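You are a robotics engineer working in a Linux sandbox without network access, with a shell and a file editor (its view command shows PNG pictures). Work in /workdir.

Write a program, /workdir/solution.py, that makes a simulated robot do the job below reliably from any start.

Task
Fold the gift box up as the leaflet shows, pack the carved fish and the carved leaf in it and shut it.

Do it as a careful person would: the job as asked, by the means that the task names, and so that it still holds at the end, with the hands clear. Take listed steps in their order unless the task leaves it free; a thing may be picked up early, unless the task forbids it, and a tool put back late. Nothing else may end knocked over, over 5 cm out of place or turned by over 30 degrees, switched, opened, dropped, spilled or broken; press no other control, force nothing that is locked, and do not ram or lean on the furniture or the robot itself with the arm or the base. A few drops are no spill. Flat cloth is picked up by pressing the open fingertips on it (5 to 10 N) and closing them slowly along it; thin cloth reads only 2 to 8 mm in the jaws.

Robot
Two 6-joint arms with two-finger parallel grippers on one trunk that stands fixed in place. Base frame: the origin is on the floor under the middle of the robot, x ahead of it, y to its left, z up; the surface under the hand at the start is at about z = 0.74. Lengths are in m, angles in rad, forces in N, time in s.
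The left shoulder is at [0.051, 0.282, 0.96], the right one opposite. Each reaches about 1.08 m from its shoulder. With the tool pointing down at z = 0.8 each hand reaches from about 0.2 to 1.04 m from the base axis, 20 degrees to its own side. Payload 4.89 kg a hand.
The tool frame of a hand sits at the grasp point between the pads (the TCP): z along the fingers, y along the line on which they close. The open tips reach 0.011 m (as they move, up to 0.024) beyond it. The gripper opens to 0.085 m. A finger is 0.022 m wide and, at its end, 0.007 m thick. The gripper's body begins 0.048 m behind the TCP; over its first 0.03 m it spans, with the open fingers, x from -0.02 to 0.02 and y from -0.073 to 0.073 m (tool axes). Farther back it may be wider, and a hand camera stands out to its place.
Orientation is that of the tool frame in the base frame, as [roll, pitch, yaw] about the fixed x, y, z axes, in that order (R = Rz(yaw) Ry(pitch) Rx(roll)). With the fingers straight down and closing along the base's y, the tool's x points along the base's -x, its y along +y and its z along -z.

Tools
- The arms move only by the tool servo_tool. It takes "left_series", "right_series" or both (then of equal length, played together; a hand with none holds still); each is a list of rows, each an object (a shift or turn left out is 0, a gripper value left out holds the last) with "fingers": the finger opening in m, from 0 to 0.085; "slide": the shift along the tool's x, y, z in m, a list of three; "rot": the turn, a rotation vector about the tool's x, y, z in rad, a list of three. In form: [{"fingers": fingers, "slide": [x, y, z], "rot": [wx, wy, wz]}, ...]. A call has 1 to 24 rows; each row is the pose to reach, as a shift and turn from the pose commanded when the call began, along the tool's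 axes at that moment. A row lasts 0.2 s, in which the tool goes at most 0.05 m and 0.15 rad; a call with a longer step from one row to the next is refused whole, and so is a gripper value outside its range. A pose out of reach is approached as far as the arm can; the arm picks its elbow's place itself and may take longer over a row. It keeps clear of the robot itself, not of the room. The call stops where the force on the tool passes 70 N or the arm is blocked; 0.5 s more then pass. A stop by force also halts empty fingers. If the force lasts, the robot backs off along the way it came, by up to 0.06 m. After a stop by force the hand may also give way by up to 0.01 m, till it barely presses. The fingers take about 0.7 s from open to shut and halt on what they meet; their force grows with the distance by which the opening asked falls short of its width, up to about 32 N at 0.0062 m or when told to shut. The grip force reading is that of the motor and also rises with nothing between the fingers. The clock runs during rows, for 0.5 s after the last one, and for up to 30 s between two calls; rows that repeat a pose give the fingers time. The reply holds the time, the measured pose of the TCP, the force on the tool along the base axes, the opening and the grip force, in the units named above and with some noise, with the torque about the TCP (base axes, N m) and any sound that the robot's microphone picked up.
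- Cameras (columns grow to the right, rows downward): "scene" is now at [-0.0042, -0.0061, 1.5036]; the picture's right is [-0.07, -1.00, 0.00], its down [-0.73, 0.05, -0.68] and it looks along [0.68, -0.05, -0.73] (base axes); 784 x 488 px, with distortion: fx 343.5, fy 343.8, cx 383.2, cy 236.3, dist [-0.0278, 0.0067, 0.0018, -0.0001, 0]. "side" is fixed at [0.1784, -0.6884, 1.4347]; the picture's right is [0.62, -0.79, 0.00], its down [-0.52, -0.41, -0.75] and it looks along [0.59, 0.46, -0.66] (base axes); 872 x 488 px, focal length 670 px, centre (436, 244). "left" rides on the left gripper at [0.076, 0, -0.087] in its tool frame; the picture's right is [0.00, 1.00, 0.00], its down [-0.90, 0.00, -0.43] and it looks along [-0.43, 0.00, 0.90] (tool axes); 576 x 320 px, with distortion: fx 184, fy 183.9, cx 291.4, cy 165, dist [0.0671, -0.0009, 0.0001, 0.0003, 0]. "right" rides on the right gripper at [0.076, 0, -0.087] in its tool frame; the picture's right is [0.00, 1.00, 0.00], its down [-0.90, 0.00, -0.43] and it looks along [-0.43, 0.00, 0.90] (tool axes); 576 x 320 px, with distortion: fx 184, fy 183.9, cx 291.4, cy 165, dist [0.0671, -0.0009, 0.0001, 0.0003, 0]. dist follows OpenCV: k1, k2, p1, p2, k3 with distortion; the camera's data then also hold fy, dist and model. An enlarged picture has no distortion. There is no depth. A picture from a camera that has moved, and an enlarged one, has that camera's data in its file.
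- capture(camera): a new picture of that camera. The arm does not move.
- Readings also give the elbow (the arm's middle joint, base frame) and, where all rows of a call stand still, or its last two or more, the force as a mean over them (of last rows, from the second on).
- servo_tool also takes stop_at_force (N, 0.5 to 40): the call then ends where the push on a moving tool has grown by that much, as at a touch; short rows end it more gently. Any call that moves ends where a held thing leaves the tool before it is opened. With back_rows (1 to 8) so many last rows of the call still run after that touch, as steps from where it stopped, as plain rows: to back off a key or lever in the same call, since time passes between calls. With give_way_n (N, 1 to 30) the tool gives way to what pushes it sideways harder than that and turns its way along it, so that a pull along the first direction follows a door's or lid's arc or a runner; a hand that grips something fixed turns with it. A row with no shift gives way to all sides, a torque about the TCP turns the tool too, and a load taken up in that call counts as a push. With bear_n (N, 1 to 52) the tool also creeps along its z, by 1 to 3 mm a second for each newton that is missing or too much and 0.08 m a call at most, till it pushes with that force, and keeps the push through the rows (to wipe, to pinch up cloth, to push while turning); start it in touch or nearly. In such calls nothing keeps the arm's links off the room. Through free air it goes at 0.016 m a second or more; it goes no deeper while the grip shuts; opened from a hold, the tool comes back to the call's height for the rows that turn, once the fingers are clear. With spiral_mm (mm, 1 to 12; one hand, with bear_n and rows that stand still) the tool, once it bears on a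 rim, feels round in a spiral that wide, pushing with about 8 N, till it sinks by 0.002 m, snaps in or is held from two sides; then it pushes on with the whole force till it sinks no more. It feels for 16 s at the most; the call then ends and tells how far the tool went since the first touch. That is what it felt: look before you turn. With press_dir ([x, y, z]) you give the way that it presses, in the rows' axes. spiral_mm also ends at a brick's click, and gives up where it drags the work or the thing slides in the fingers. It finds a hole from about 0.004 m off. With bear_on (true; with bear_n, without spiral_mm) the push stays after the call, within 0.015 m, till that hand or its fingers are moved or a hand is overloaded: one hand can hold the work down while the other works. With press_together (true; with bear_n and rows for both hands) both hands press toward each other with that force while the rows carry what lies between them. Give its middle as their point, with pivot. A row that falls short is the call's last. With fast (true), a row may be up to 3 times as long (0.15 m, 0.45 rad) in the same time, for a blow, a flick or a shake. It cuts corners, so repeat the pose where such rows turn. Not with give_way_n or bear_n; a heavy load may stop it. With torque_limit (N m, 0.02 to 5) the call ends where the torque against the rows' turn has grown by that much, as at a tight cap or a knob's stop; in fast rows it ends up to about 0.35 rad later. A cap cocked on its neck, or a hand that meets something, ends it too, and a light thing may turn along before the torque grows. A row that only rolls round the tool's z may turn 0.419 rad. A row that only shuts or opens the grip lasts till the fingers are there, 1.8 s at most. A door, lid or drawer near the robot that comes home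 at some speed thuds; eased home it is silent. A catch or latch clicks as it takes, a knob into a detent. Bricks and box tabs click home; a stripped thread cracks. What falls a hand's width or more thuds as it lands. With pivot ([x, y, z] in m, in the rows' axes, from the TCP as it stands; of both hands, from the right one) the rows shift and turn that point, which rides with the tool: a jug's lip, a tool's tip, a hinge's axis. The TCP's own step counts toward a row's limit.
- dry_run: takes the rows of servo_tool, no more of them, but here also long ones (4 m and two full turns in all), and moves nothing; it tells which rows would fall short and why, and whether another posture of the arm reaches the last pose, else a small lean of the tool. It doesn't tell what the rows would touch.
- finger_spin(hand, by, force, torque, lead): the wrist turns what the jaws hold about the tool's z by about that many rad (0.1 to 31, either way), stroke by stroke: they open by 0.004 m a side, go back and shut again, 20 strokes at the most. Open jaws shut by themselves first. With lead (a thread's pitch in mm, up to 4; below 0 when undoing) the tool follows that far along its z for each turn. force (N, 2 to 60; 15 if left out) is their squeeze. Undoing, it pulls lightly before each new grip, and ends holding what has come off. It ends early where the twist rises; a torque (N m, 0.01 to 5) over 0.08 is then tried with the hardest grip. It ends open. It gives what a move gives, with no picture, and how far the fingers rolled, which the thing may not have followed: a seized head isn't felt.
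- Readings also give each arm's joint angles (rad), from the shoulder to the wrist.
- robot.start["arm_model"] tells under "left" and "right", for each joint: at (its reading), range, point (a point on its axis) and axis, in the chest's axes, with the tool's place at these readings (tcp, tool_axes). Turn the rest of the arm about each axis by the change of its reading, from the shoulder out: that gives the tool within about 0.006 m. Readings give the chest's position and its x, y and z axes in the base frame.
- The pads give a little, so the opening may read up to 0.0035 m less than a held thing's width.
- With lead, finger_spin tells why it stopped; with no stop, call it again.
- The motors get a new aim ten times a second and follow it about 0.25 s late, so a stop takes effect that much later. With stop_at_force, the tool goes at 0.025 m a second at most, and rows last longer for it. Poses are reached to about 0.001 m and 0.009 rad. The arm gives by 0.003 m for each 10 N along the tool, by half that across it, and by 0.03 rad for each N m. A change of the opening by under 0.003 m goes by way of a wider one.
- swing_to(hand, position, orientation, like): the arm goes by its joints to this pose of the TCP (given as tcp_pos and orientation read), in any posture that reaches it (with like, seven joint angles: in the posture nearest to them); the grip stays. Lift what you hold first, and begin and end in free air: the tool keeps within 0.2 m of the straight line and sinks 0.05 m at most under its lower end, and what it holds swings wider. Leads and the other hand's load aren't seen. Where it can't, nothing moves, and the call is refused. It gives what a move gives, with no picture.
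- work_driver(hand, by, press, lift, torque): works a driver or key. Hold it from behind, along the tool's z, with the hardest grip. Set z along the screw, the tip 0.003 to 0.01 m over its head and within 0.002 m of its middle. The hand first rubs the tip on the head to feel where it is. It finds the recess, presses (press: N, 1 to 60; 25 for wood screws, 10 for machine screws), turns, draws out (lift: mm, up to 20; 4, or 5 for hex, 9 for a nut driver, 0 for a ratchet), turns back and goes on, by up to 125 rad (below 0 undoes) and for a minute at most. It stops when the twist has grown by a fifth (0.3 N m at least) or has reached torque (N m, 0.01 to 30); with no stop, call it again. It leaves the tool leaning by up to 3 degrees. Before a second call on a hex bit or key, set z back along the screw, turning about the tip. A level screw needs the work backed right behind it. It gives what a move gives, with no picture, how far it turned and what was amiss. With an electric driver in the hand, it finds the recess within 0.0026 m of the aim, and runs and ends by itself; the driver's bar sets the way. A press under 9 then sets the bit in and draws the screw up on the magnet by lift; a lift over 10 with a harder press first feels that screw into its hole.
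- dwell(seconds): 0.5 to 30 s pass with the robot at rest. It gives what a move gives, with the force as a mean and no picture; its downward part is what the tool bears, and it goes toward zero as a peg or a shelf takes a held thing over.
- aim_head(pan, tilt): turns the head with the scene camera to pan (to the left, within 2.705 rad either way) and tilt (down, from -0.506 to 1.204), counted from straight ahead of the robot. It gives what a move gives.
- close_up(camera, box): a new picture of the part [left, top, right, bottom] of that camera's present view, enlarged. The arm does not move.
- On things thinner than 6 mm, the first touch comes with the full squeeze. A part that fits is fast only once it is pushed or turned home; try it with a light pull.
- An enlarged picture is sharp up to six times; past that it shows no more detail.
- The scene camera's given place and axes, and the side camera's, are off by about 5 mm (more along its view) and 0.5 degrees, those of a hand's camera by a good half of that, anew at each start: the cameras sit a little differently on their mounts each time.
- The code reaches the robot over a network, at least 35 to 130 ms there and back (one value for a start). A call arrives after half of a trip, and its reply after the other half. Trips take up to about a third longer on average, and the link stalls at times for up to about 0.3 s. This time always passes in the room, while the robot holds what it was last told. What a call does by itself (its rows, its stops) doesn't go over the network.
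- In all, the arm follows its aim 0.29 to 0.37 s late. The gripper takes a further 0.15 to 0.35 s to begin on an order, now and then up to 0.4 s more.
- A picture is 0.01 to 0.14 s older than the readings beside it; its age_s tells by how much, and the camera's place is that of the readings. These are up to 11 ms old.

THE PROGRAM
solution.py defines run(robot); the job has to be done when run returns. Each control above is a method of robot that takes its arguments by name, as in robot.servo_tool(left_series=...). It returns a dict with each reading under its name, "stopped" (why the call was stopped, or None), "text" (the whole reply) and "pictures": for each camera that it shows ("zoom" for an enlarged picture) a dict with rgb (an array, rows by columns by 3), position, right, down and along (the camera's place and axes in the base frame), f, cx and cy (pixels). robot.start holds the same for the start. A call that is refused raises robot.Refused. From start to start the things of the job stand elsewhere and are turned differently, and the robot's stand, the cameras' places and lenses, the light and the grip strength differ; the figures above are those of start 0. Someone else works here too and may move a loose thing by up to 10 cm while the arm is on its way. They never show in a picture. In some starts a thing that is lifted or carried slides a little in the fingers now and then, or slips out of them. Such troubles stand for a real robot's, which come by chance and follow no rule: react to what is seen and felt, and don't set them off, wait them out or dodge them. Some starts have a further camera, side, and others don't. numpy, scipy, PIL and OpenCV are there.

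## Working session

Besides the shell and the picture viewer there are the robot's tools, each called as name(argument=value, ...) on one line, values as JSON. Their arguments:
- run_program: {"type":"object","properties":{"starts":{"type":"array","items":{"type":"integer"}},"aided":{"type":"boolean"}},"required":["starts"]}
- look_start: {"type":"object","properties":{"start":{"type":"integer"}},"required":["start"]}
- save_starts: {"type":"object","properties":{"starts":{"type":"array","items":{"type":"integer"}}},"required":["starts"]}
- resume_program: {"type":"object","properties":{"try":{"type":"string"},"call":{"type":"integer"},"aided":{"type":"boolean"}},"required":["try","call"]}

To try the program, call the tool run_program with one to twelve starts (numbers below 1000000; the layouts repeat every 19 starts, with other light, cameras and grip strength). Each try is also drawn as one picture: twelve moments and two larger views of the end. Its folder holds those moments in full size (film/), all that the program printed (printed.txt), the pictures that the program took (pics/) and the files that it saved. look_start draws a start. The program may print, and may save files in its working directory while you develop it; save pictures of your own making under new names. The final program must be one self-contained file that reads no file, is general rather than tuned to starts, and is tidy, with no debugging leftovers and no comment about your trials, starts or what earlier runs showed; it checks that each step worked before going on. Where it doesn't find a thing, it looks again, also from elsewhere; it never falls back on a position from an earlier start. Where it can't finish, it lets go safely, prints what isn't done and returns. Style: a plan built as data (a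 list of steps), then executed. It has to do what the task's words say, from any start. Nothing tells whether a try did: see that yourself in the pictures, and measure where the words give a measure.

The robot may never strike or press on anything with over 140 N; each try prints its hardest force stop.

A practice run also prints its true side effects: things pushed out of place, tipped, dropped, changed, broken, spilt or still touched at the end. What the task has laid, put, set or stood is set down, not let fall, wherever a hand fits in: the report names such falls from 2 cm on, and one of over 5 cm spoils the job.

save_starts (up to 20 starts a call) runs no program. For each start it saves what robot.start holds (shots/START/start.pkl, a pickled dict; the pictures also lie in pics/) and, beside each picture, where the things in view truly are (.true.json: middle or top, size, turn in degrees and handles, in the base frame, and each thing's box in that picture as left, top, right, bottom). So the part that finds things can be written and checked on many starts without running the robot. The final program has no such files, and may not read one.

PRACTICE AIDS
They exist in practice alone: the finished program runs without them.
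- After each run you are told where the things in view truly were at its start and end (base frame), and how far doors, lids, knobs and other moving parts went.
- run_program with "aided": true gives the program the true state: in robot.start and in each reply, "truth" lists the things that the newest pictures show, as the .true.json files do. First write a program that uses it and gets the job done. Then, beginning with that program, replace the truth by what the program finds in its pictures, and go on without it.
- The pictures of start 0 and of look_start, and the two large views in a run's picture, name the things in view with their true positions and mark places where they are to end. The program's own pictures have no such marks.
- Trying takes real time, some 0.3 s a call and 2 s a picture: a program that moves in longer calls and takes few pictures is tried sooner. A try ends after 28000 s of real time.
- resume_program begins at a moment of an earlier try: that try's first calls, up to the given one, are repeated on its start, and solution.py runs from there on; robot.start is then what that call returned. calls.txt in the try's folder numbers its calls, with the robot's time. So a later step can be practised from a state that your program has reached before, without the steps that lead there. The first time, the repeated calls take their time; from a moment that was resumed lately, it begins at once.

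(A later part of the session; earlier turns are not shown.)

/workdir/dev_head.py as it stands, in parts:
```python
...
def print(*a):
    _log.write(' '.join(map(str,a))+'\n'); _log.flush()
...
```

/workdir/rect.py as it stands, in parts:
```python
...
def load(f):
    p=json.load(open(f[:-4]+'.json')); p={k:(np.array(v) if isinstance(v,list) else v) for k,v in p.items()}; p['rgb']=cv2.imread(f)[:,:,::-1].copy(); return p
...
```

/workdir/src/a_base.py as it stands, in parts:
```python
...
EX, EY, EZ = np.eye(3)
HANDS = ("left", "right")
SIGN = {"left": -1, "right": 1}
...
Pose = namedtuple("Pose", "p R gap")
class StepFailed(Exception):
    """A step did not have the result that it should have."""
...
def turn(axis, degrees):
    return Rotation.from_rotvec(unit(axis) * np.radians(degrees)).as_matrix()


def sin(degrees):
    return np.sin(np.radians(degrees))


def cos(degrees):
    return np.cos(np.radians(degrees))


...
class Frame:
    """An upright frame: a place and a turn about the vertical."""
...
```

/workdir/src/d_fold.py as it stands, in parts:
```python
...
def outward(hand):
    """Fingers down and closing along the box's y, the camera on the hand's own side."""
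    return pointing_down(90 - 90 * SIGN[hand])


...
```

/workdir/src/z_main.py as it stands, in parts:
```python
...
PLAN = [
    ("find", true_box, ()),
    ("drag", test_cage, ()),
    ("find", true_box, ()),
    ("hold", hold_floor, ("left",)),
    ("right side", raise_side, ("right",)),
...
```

View /workdir/pics/b.png

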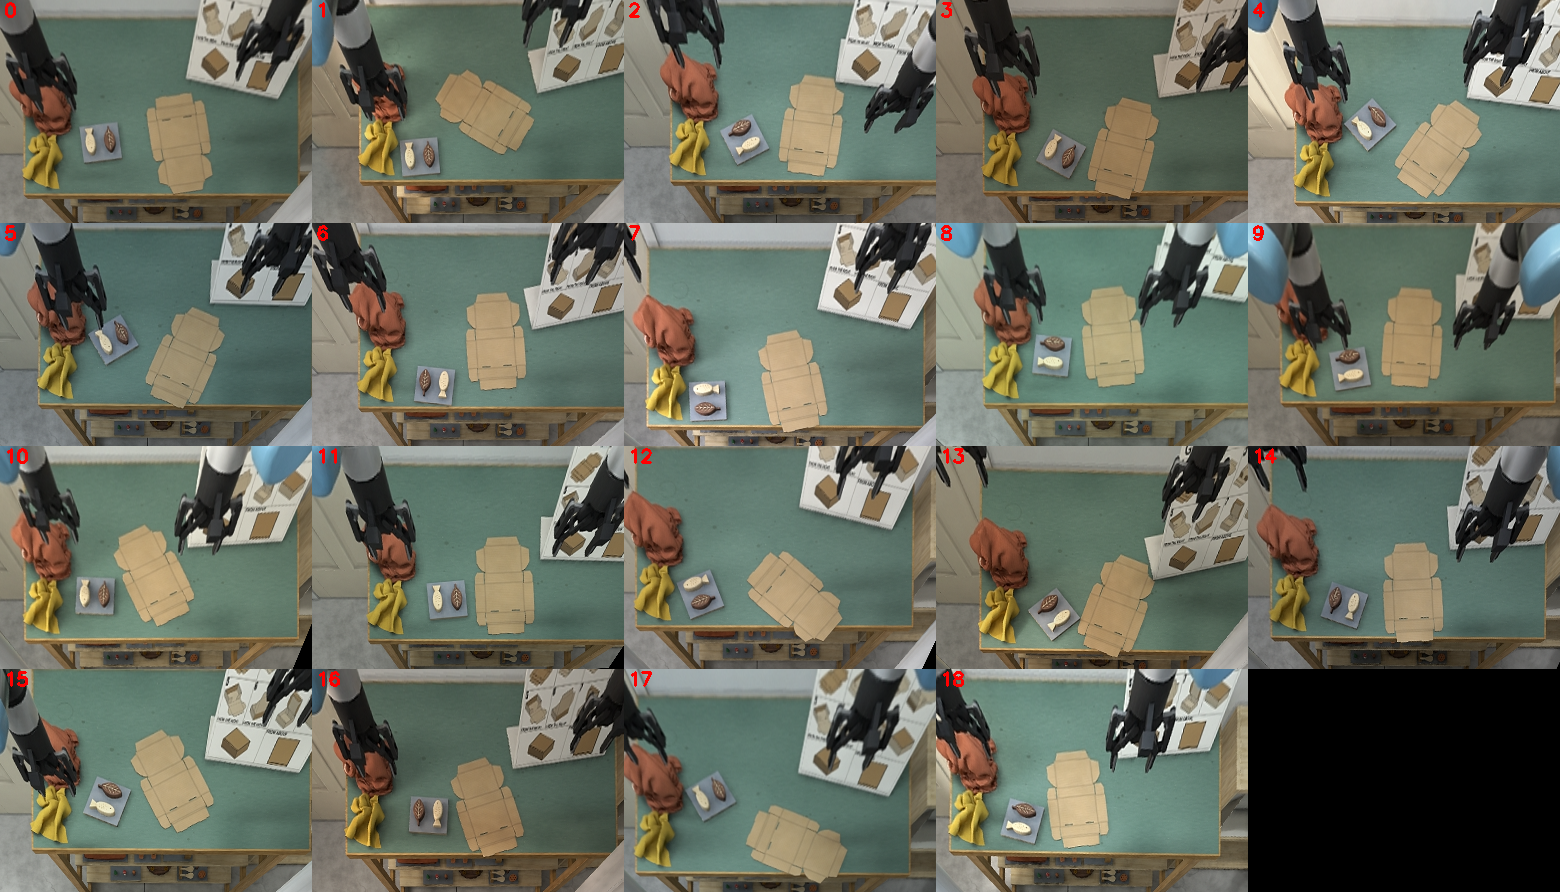

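```bash
cd /workdir && cat > kin.py <<'E'
"""offline UR kinematics: ik(hand,p,R)->(reach margin mm, joints deg, link points)"""
import numpy as np
def ik(hand,p,R):
    s=1 if hand=='left' else -1
    B=np.array([60,420*s,960.]); z=R[:,2]; W=p-242*z; d=W-B; r=np.hypot(d[0],d[1])
    az=np.arctan2(d[1],d[0])+s*np.arcsin(min(1,134/r)); e=np.array([np.cos(az),np.sin(az),0]); n=np.array([-e[1],e[0],0])
    a5=np.cross(z,n); q5=np.degrees(np.arccos(np.clip(z@n*-s,-1,1))); a5/=np.linalg.norm(a5)
    P=W-100*a5; u,v=(P-B)@e,P[2]-960; L=np.hypot(u,v)
    q3=np.arccos(np.clip((L*L-425**2-392**2)/(2*425*392),-1,1)); el=np.arctan2(v,u)+np.arctan2(392*np.sin(q3),425+392*np.cos(q3))
    E=B+425*(np.cos(el)*e+np.array([0,0,np.sin(el)]))
    q6=np.degrees(np.arctan2(np.cross(-a5,R[:,0])@z,-a5@R[:,0]))
    return 817-L,np.degrees(q3),q5,q6,[E-s*7*n,P+s*127*n,P,W,p-100*z]
if __name__=='__main__':
    import pickle
    from scipy.spatial.transform import Rotation as Ro
    d=pickle.load(open('shots/0/start.pkl','rb'))
    for h in('left','right'): print(ik(h,1000*np.array(d[h+'_tcp_pos']),Ro.from_euler('xyz',d[h+'_orientation']).as_matrix())[:4],np.degrees(d[h+'_joint angles']).round(1),d[h+'_elbow'])
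E
python3 kin.py; cat > reach.py <<'E'
import glob,sys,numpy as np,re
from kin import ik
src=''.join(open(f).read() for f in sorted(glob.glob('bak/src_032/*.py')))
src=re.sub(r'assert .*','pass',src); src=re.sub(r'raise StepFailed.*','pass',src)
exec('note=lambda *a,**k:0\ntrue_box=lambda j:0\n'+src)
class A(Arms):
    def __init__(s): s.aim={h:Pose(np.array([500,-SIGN[h]*200,900.]),turn(EZ,-90)@outward(h),0) for h in HANDS}; s.log=[]; s.heard=''
    def _play(s,rows,**o): s.log+=rows; s.aim.update(rows[-1])
    def force(s,h): return np.zeros(3)
    def gap(s,h): return 9
    def press(s,*a): pass
class J: pass
for x in (521,571,621):
  for y in (-100,-170,-240,-300):
    j=J(); j.arms=A(); j.box=Frame((x,y,740),-90); j.robot=type('R',(),{'dwell':lambda s,**k:0})(); out=[]
    for i,(n,f,a) in enumerate(PLAN):
        if f in(test_cage,pack): continue
        j.arms.log=[]; f(j,*a)
        for h in HANDS:
            r=np.array([ik(h,row[h].p,row[h].R)[:4] for row in j.arms.log if h in row])
            if len(r) and (r[:,0].min()<15 or abs(r[:,3]).max()>165 or r[:,2].min()<22 or r[:,2].max()>158): out.append(f"{i}{n}/{h[0]}:{r[:,0].min():.0f},q5 {r[:,2].min():.0f}-{r[:,2].max():.0f},q6 {abs(r[:,3]).max():.0f}")
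    print(x,y,out)
E
python3 reach.py
```

```text
(np.float64(308.94099659804385), np.float64(103.21387218813013), np.float64(90.03387301255542), np.float64(-4.019796196258721)) [  3.9   4.3   0.  103.2 107.6  90.    4. ] [0.091, 0.4109, 1.3832]
(np.float64(225.97319460304698), np.float64(87.41570929647382), np.float64(90.02329045590383), np.float64(-3.704803118307415)) [ -3.8  21.4   0.   87.5 108.9  90.   -3.8] [0.2158, -0.4205, 1.3558]
521 -100 []
521 -170 []
521 -240 ['17hold/l:-14,q5 69-70,q6 58', '22lift/l:-14,q5 70-70,q6 58']
521 -300 ['17hold/l:-57,q5 68-70,q6 55', '22lift/l:-57,q5 68-68,q6 55', '25away/l:-13,q5 64-68,q6 58']
571 -100 []
571 -170 ['17hold/l:-4,q5 69-72,q6 63', '22lift/l:-4,q5 72-72,q6 63']
571 -240 ['17hold/l:-50,q5 69-70,q6 60', '22lift/l:-50,q5 70-70,q6 60', '25away/l:-8,q5 62-70,q6 65']
571 -300 ['17hold/l:-91,q5 69-70,q6 57', '22lift/l:-92,q5 69-69,q6 57', '25away/l:-48,q5 63-69,q6 60']
621 -100 ['17hold/l:-2,q5 68-75,q6 68', '22lift/l:-2,q5 75-75,q6 68']
621 -170 ['17hold/l:-43,q5 69-73,q6 64', '22lift/l:-43,q5 73-73,q6 64', '25away/l:-3,q5 61-72,q6 72']
621 -240 ['17hold/l:-87,q5 69-71,q6 61', '22lift/l:-87,q5 71-71,q6 61', '25away/l:-46,q5 62-71,q6 66']
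621 -300 ['9left back ear/l:5,q5 90-90,q6 43', '17hold/l:-127,q5 69-70,q6 59', '22lift/l:-127,q5 70-70,q6 59', '25away/l:-85,q5 63-69,q6 62']
```

```bash
cd /workdir && ls && cat build.py dev_head.py dev_tail.py L
```

```text
L
bak
build.py
dev_head.py
dev_tail.py
devlib.py
e1.py
e2.py
e_lid_flatten.bak
geo0.py
kin.py
mont.py
pics
r1.py
reach.py
rect.py
runs
shots
solution.py
src
start0
tr.py
"""build.py final | build.py dev [LAST] | build.py res RUN FIRST [LAST]   (env LOOK=0 drops truth pictures)"""
import sys,glob,base64,pickle,os
parts=[open(f).read() for f in sorted(glob.glob('src/*.py'))]
m=sys.argv[1]
if m=='final': open('solution.py','w').write(''.join(parts)); sys.exit()
state='';first=0;last=None
if m=='dev' and len(sys.argv)>2: last=int(sys.argv[2])
if m=='res':
    run=glob.glob(f'runs/{sys.argv[2]}*')[0]; first=int(sys.argv[3]); last=int(sys.argv[4]) if len(sys.argv)>4 else None
    b=open(f'{run}/state{first:02d}.pkl','rb').read(); state=base64.b64encode(b).decode(); print('resume',run,'call',pickle.loads(b)['n'])
cfg=f'STATE={state!r}\nFIRST={first}\nLAST={last}\nLOOK={os.environ.get("LOOK","1")}\n'
open('solution.py','w').write(parts[0]+cfg+open('dev_head.py').read()+''.join(parts[1:])+open('dev_tail.py').read())
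compile(open('solution.py').read(),'s','exec')
import pickle, base64, time, traceback
np.set_printoptions(precision=1,suppress=True,linewidth=200)
_log=open('log.txt','w')
def print(*a):
    _log.write(' '.join(map(str,a))+'\n'); _log.flush()
SHORT={'left side':'LS','right side':'RS','left front ear':'LFE','right front ear':'RFE','left back ear':'LBE','right back ear':'RBE','front wall':'FW','wall top':'WT','inner wall':'IW','back wall':'BW','lid':'LID','lid flap':'FLAP','left lid wing':'LW','right lid wing':'RW'}
SKIP=('t:','left_tcp','right_tcp','left_ori','right_ori','left_wrist_force:','right_wrist_force:','left_ft','right_ft','left_fi','right_fi','left_j','right_j','left_e','right_e','chest','head','left joints','right joints','left_mean','right_mean')
class Spy:
    def __init__(s,r,n=0): s._r=r; s.n=n; s.start=r.start; s.Refused=r.Refused; s.truth=r.start.get('truth'); s.cams={k:{a:b for a,b in v.items()} for k,v in r.start.get('pictures',{}).items()}
    def __getattr__(s,k):
        f=getattr(s._r,k)
        def call(**kw):
            s.n+=1; r=f(**kw)
            if r.get('truth'): s.truth=r['truth']
            s.cams.update(r.get('pictures',{}))
            ex=[l[:230] for l in r['text'].split('\n') if l and not l.startswith(SKIP)]
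            if ex and k not in('close_up','capture'): print('   >>',s.n,ex)
            return r
        return call
def _proj(p,X):
    d=np.asarray(X)/1000-p['position']; z=d@p['along']; return p['cx']+p['f']*(d@p['right'])/z,p['cy']+p['f']*(d@p['down'])/z,z
SIZE={'scene':(784,488),'side':(872,488),'left':(576,320),'right':(576,320)}
def snap(job,cam,X=(0,0,30),half=190,tag=''):
    r=job.robot
    if cam in HANDS: im=r.capture(camera=cam)['pictures'][cam]['rgb'][::-1,::-1]
    else:
        if cam not in r.cams: r.capture(camera=cam)
        u,v,z=_proj(r.cams[cam],job.box.world(X)); W,H=SIZE[cam]; w=min(W/2,half/1000*r.cams[cam]['f']/z); h=w*H/W
        u=np.clip(u,w,W-w); v=np.clip(v,h,H-h)
        im=r.close_up(camera=cam,box=[float(u-w),float(v-h),float(u+w),float(v+h)])['pictures']['zoom']['rgb']
    cv2.imwrite(f's{r.n:03d}_{cam}_{tag.replace(" ","_")}.png',im[:,:,::-1])
def truth_line(job):
    T={t['name']:t for t in job.robot.truth or []}
    if 'gift box' not in T or job.box is None: return ''
    b=T['gift box']
    if T.get('gift box inner wall',{'now':95}).get('now',0)>85: T={k:v for k,v in T.items() if not(('side' in k or 'ear' in k or 'front wall' in k or 'top' in k or 'inner' in k) and abs(v.get('now',0)-90)<(3 if 'side' in k else 6))}
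    return f"box{job.box.local(1000*np.array(b['centre'])).round().astype(int)} {wrap(b['yaw']-job.box.yaw):.0f}/{b.get('tilt')} "+' '.join(f"{v}{T['gift box '+k]['now']:.0f}" for k,v in SHORT.items() if abs(T.get('gift box '+k,{}).get('now',0))>1)
def note(job,tag,hand=None,corner=(0,0),look=False,pic=()):
    a=job.arms
    if look and LOOK: job.robot.capture(camera=look if isinstance(look,str) else 'scene')
    o=f"[{job.robot.n} {a.reply['t']:.0f}s] {tag}:"
    for h in ([hand] if isinstance(hand,str) else hand or []): o+=f" {h[0]} tip{job.box.local(a.tip(h,corner))} F{a.force(h)@job.box.R} g{a.gap(h):.1f}"
    print(o,truth_line(job))
    for cam in pic: snap(job,cam,tag=tag)
    if pic and LOOK: job.robot.capture(camera='scene')
def true_box(job):
    T={t['name']:t for t in job.robot.truth}; c=1000*np.array(T['gift box']['centre']); c[2]=740
    job.box=Frame(c,T['gift box']['yaw'])
def _save(job,i):
    d={k:v for k,v in job.__dict__.items() if k not in('robot','arms','eyes')}
    enc=lambda v:('F',v.origin,v.yaw) if isinstance(v,Frame) else v
    pickle.dump({'n':job.robot.n,'job':{k:enc(v) for k,v in d.items()},'aim':{h:tuple(p) for h,p in job.arms.aim.items()},'reply':{k:v for k,v in job.arms.reply.items() if k!='pictures'}},open(f'state{i:02d}.pkl','wb'))
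def run(robot):
    t0=time.time()
    if STATE:
        st=pickle.loads(base64.b64decode(STATE)); spy=Spy(robot,st['n']); spy.start={**st['reply'],**robot.start}; job=Job(spy)
        for k,v in st['job'].items(): setattr(job,k,Frame(v[1],v[2]) if isinstance(v,tuple) and len(v)==3 and isinstance(v[0],str) and v[0]=='F' else v)
        job.arms.aim={h:Pose(*p) for h,p in st['aim'].items()}
        for h in HANDS:
            if np.linalg.norm(job.arms.force(h))<1 and np.linalg.norm(job.arms.aim[h].p-job.arms.measured(h).p)>3: job.arms.take_aim(h); print('resync',h)
    else: job=Job(Spy(robot))
    for i,(name,f,args) in list(enumerate(PLAN))[FIRST:LAST]:
        try: f(job,*args)
        except Exception as e:
            print('FAILED',name,repr(e),traceback.extract_tb(e.__traceback__)[1].line[:90]); note(job,'failed',HANDS,pic=['scene','side']); break
        note(job,f'== {i} {name} done ({time.time()-t0:.0f})'); _save(job,i+1)
    else: note(job,'end',pic=['side'])
#!/bin/bash
cd /workdir; d=$(ls -d runs/* | tail -1); date +%T; echo $d; cat $d/log.txt; f=$(ls $d/s[0-9]*.png 2>/dev/null); [ -n "$f" ] && python3 mont.py pics/a.png ${1:-2} ${2:-700} $f
```

```bash
cd /workdir && cat src/a_base.py src/d_fold.py
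```

```text
"""Fold the gift box as its leaflet shows, pack the carved fish and leaf, and shut it.

Lengths are in mm and angles in degrees; they are converted where the robot is called.
The box frame has its origin on the table under the middle of the box's floor, with x
toward its right side, y toward its lid and z up.
"""
import re
from collections import namedtuple

import cv2
import numpy as np
from scipy import ndimage, optimize
from scipy.spatial.transform import Rotation

EX, EY, EZ = np.eye(3)
HANDS = ("left", "right")
SIGN = {"left": -1, "right": 1}
OTHER = {"left": "right", "right": "left"}

PAD_HALF = 11.0         # half the width of a fingertip
PAD_THICK = 7.0
FULL_GAP = 85.0
STIFFNESS = 2.1         # N for each mm by which a hand is kept from its aim

Pose = namedtuple("Pose", "p R gap")


class StepFailed(Exception):
    """A step did not have the result that it should have."""


# ---------------------------------------------------------------- geometry

def unit(v):
    return np.asarray(v, float) / np.linalg.norm(v)


def turn(axis, degrees):
    return Rotation.from_rotvec(unit(axis) * np.radians(degrees)).as_matrix()


def sin(degrees):
    return np.sin(np.radians(degrees))


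def cos(degrees):
    return np.cos(np.radians(degrees))


def wrap(degrees):
    return (degrees + 180) % 360 - 180


def span(first, last, step):
    """Evenly spaced values from first to last, at most step apart."""
    return np.linspace(first, last, int(np.ceil(abs(last - first) / step)) + 1)


def pointing_down(heading):
    """Tool axes with the fingers straight down and the hand camera toward heading."""
    return turn(EZ, heading) @ np.diag([1.0, -1.0, -1.0])


def tip_reach(gap):
    """How far the fingertips stand beyond the TCP; they swing on links as they open."""
    return np.sqrt(57.5 ** 2 - (gap / 2 - 5.7) ** 2) - 33.1


def tip_pose(point, R, gap=0.0, corner=(0.0, 0.0)):
    """The pose that puts a point of the fingertips' end plane (tool x, y) at point."""
    return Pose(np.asarray(point, float) - R @ [corner[0], corner[1], tip_reach(gap)], R, gap)


class Frame:
    """An upright frame: a place and a turn about the vertical."""

    def __init__(self, origin, yaw):
        self.origin, self.yaw, self.R = np.array(origin, float), float(yaw), turn(EZ, yaw)

    def world(self, points):
        return self.origin + np.asarray(points, float) @ self.R.T

    def local(self, points):
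        return (np.asarray(points, float) - self.origin) @ self.R

    def shifted(self, by):
        return Frame(self.world(by), self.yaw)

    def pose(self, point, R, gap=0.0, corner=(0.0, 0.0)):
        return tip_pose(self.world(point), self.R @ R, gap, corner)


# ---------------------------------------------------------------- arms

class Arms:
    """Plays absolute poses through servo_tool and keeps the newest readings."""

    def __init__(self, robot):
        self.robot = robot
        self.reply = robot.start
        self.heard = ""
        self.aim = {hand: self.measured(hand) for hand in HANDS}

    def measured(self, hand):
        R = Rotation.from_euler("xyz", self.reply[hand + "_orientation"]).as_matrix()
        return Pose(1000 * np.array(self.reply[hand + "_tcp_pos"]), R, min(self.gap(hand), FULL_GAP))

    def gap(self, hand):
        return 1000 * self.reply[hand + "_finger_gap"]

    def tip(self, hand, corner=(0.0, 0.0)):
        pose = self.measured(hand)
        return pose.p + pose.R @ [corner[0], corner[1], tip_reach(pose.gap)]

    def force(self, hand):
        return np.array(self.reply.get(hand + "_mean force", self.reply[hand + "_wrist_force"]))

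    def move(self, hand, poses, **options):
        self.move_both({hand: poses}, **options)

    def move_both(self, paths, step=40.0, settle=0, carrying=False, **options):
        """Go through the poses, at most step mm a row, then stand still for settle rows."""
        rows = self._rows(paths, step)
        rows += rows[-1:] * settle
        while rows:
            count = int(np.ceil(len(rows) / np.ceil(len(rows) / 24)))
            stop = self._play(rows[:count], **options)
            if not stop:
                rows = rows[count:]
            elif "left the tool" in stop and not carrying:      # card sliding out of a loose pinch
                done = min(int(re.search(r"row (\d+)", stop).group(1)), len(rows) - 1)
                rows = self._rows({hand: [row[hand] for row in rows[done:]] for hand in paths}, step)
            else:
                raise StepFailed("a move was " + stop)

    def _play(self, rows, **options):
        series = {hand + "_series": [self._relative(hand, row[hand]) for row in rows] for hand in rows[0]}
        self.reply = self.robot.servo_tool(**series, **options)
        self.aim.update(rows[-1])
        self.heard += self.reply["text"]
        if self.reply["stopped"]:
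            for hand in HANDS:
                self.take_aim(hand)
        return self.reply["stopped"]

    def take_aim(self, hand):
        """The robot has changed its commanded pose by itself; go on from where the hand is."""
        self.aim[hand] = self.measured(hand)._replace(gap=self.aim[hand].gap)

    def press(self, hand, direction, newtons, reach=12.0):
        """Creep along direction until the hand pushes that hard; give the way that it went."""
        gone = 0.0
        for _ in range(12):
            lacking = newtons + self.force(hand) @ direction
            if abs(lacking) < 0.15 * newtons:
                return gone
            step = min(lacking / 2.8, 3.0)
            gone += step
            if gone > reach:
                break
            self.move(hand, [self.aim[hand]._replace(p=self.aim[hand].p + step * direction)], settle=2)
        raise StepFailed(f"the {hand} hand did not feel what it should press on")

    def set_gap(self, hand, gap, settle=0):
        self.move(hand, [self.aim[hand]._replace(gap=gap)], settle=settle)

    def raised(self, hand, by):
        return self.aim[hand]._replace(p=self.aim[hand].p + by * EZ)

    def _rows(self, paths, step):
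        rows, last = [], {hand: self.aim[hand] for hand in paths}
        for i in range(max(map(len, paths.values()))):
            goal = {hand: path[min(i, len(path) - 1)] for hand, path in paths.items()}
            shift = {hand: goal[hand].p - last[hand].p for hand in paths}
            spin = {hand: Rotation.from_matrix(goal[hand].R @ last[hand].R.T).as_rotvec() for hand in paths}
            count = max(1, *(int(np.ceil(max(np.linalg.norm(shift[hand]) / step,
                                             np.linalg.norm(spin[hand]) / 0.145))) for hand in paths))
            for part in np.arange(1, count + 1) / count:
                rows.append({hand: Pose(last[hand].p + part * shift[hand],
                                        Rotation.from_rotvec(part * spin[hand]).as_matrix() @ last[hand].R,
                                        goal[hand].gap) for hand in paths})
            last = goal
        return rows

    def _relative(self, hand, pose):
        aim = self.aim[hand]
        return {"slide": ((pose.p - aim.p) @ aim.R / 1000).tolist(),
                "rot": Rotation.from_matrix(aim.R.T @ pose.R).as_rotvec().tolist(),
                "fingers": float(np.clip(pose.gap, 0, FULL_GAP)) / 1000}


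# ---------------------------------------------------------------- folding

MID = 1.5               # height of the creases of the floor
SIDE_X, WALL_Y, EAR_Y, WALL = 86.5, 66.5, 63.3, 45.0


def outward(hand):
    """Fingers down and closing along the box's y, the camera on the hand's own side."""
    return pointing_down(90 - 90 * SIGN[hand])


def hold_floor(job, hand, x=40.0, y=0.0, lean=25.0, back=0.0):
    """Press the box's floor on the table with shut fingers that lean out of the other hand's way."""
    arms, s = job.arms, SIGN[hand]
    R = turn(EX, -back) @ turn(EY, lean * s) @ outward(hand)
    lowest = -np.sign(R[2, :2].round(3)) * (PAD_HALF, PAD_THICK)

    def at(z):
        return job.box.pose((s * x, y, z), R, 0, lowest)
    arms.move(hand, [at(70), at(8)])
    arms.move(hand, [at(-14)], step=5, settle=2)
    if arms.force(hand)[2] < 18:
        raise StepFailed("the floor of the box is not held down")
    note(job, 'hold', hand, (PAD_HALF, 0))
    aim = arms.aim[hand]
    arms.move(hand, [aim._replace(p=aim.p + arms.force(hand) * (1, 1, 0) / 2.9)], settle=2)
    note(job, 'hold', hand, (PAD_HALF, 0))


def lift_off(job, hand):
    job.arms.move(hand, [job.arms.raised(hand, 20), job.arms.raised(hand, 85)])


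def raise_side(job, hand):
    arms, s = job.arms, SIGN[hand]
    corner = (-PAD_HALF, 0)

    def at(x, z):
        return job.box.pose((s * x, 0, z), outward(hand), 0, corner)

    def arc(radius, angle):
        return at(SIDE_X + radius * cos(angle) + MID * sin(angle), MID + radius * sin(angle) - MID * cos(angle))
    arms.move(hand, [at(139, 70), at(139, 6)])
    arms.move(hand, [at(138, -1), at(124, -1.5)], step=3.5, settle=2)
    note(job, 'edge', hand, corner)
    arms.move(hand, [arc(37.5, a) for a in span(0, 60, 6)], settle=2)
    note(job, '60', hand, corner)
    arms.move(hand, [arc(np.interp(a, (60, 100, 135), (37.5, 39, 42)), a) for a in span(68, 138, 8)], settle=2)
    arms.move(hand, [arc(42, a) for a in span(144, 176, 6)], settle=2)
    note(job, 'flat', hand, corner)
    arms.move(hand, [arc(42, 140), arc(44, 115), at(75, 50), at(80, 70)], step=12)


def fold_ear(job, hand, end, shut=0):
    """end is -1 for the front ear and 1 for the back one."""
    arms, s = job.arms, SIGN[hand]
    R = pointing_down(-90)

    def at(x, y, z=18, gap=36):
        return job.box.pose((s * x, end * y, z), R, gap)
    arms.move(hand, [at(164, 98, 70), at(164, 98)])
    arms.move(hand, [at(84, 98), at(74, 85), at(74, 66), at(72.5, 58), at(72.5, 42)], step=12, settle=2)
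    note(job, 'swept', hand, look=hand=='right' and end==1)
    arms.move(hand, [at(75, 42, gap=22)] * 2 + [at(79, 42, gap=shut)] * 2 + [at(81, 42, gap=shut)], settle=2)
    note(job, 'pinched', hand)
    arms.move(hand, [at(80, 42, gap=18)] * 3 + [at(76, 42, gap=26)] * 2 + [at(72.5, 42)] * 2)
    arms.move(hand, [at(72.5, 58), at(74, 80), at(74, 85, 70)], step=20)


def front_pose(job, y, z, lean, gap=FULL_GAP, depth=0.0):
    """The right hand astride the front wall; (y, z) is on the outer pad, depth from its tip."""
    R = turn(EX, lean) @ outward("right")
    return job.box.pose((15, y, z) + depth * R[:, 2], R, gap, (0, gap / 2))


def crease_front(job):
    arms, hand = job.arms, "right"
    c = (0, 42.5)

    def about_foot(angle, lean, radius=93):
        return front_pose(job, -WALL_Y - radius * cos(angle), radius * sin(angle), lean, 48, 15)

    def about_top(angle, radius, depth):
        return front_pose(job, -111 - radius * cos(angle) - MID * sin(angle), 7 + radius * sin(angle) - MID * cos(angle), 0, 48, depth)
    start = about_foot(0, 30, 105)
    arms.move(hand, [start._replace(p=start.p + 90 * EZ), start])
    arms.move(hand, [about_foot(a, 30) for a in span(0, 20, 5)] + [about_foot(20, k) for k in span(24, 0, 8)], step=9, settle=2)
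    note(job, '20', hand, c)
    arms.move(hand, [about_top(a, 49, 15) for a in span(36, 60, 8)], settle=2)
    note(job, '60', hand, c)
    arms.move(hand, [about_top(a, 49, 15) for a in span(68, 88, 8)], settle=2)
    note(job, '88', hand, c)
    arms.move(hand, [about_top(a, 34, 0) for a in span(96, 136, 9)], settle=2)
    note(job, '130', hand, c)
    arms.move(hand, [front_pose(job, -112, 42, 0, 48), front_pose(job, -125, 62, 0, 48)], step=20, settle=2)
    note(job, 'free', hand, c)


def raise_front(job):
    arms, hand = job.arms, "right"
    c = (0, 42.5)

    def about_foot(angle, radius, lean=50):
        return front_pose(job, -WALL_Y - radius * cos(angle), MID + radius * sin(angle), lean)
    arms.move(hand, [front_pose(job, -125 - 35 * k, 62 - 22 * k, 50 * k) for k in span(0, 1, 0.16)] + [front_pose(job, -125, -4, 50), about_foot(-7, 44)])
    arms.move(hand, [about_foot(a, np.interp(a, (30, 80), (43, 39))) for a in span(0, 84, 8)], settle=2)
    note(job, '86', hand, c, pic=['side'])


def roll_front(job):
    arms, hand = job.arms, "right"
    arms.move(hand, [front_pose(job, -70, 39, 50, g) for g in span(80, 42, 5.5)], settle=1)
    arms.move(hand, [front_pose(job, -70, 39, k, 42) for k in span(43, 0, 8)]
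              + [front_pose(job, -69, z, 0, gap) for z, gap in ((32, 42), (26, 38), (20, 34), (15, 30), (11, 26), (9, 26))], step=4, settle=2)
    arms.heard = ""
    arms.move(hand, [front_pose(job, -68, 9, 0, 19)._replace(gap=0)], settle=3)
    for _ in range(4):
        for lean in (14, -5):
            arms.move(hand, [front_pose(job, -68, 9, lean, max(arms.gap(hand) - 6, 10))._replace(gap=0)], settle=1)
            note(job, f'lean {lean}', hand)
        if arms.gap(hand) < 11:
            break
    arms.move(hand, [front_pose(job, -68, 9, 0, 10)._replace(gap=0)], settle=1)
    arms.set_gap(hand, 26, settle=3)
    lift_off(job, hand)


def hold_rim(job, hand, x, lean):
    arms, s = job.arms, SIGN[hand]

    def at(z):
        return job.box.pose((s * x, -63, z), turn(EY, lean * s) @ outward(hand), 0, (PAD_HALF, 0))
    arms.move(hand, [at(85), at(55)], settle=1)
    arms.move(hand, [at(40)], step=5, settle=2)
    note(job, 'rim', hand, (PAD_HALF, 0))
```

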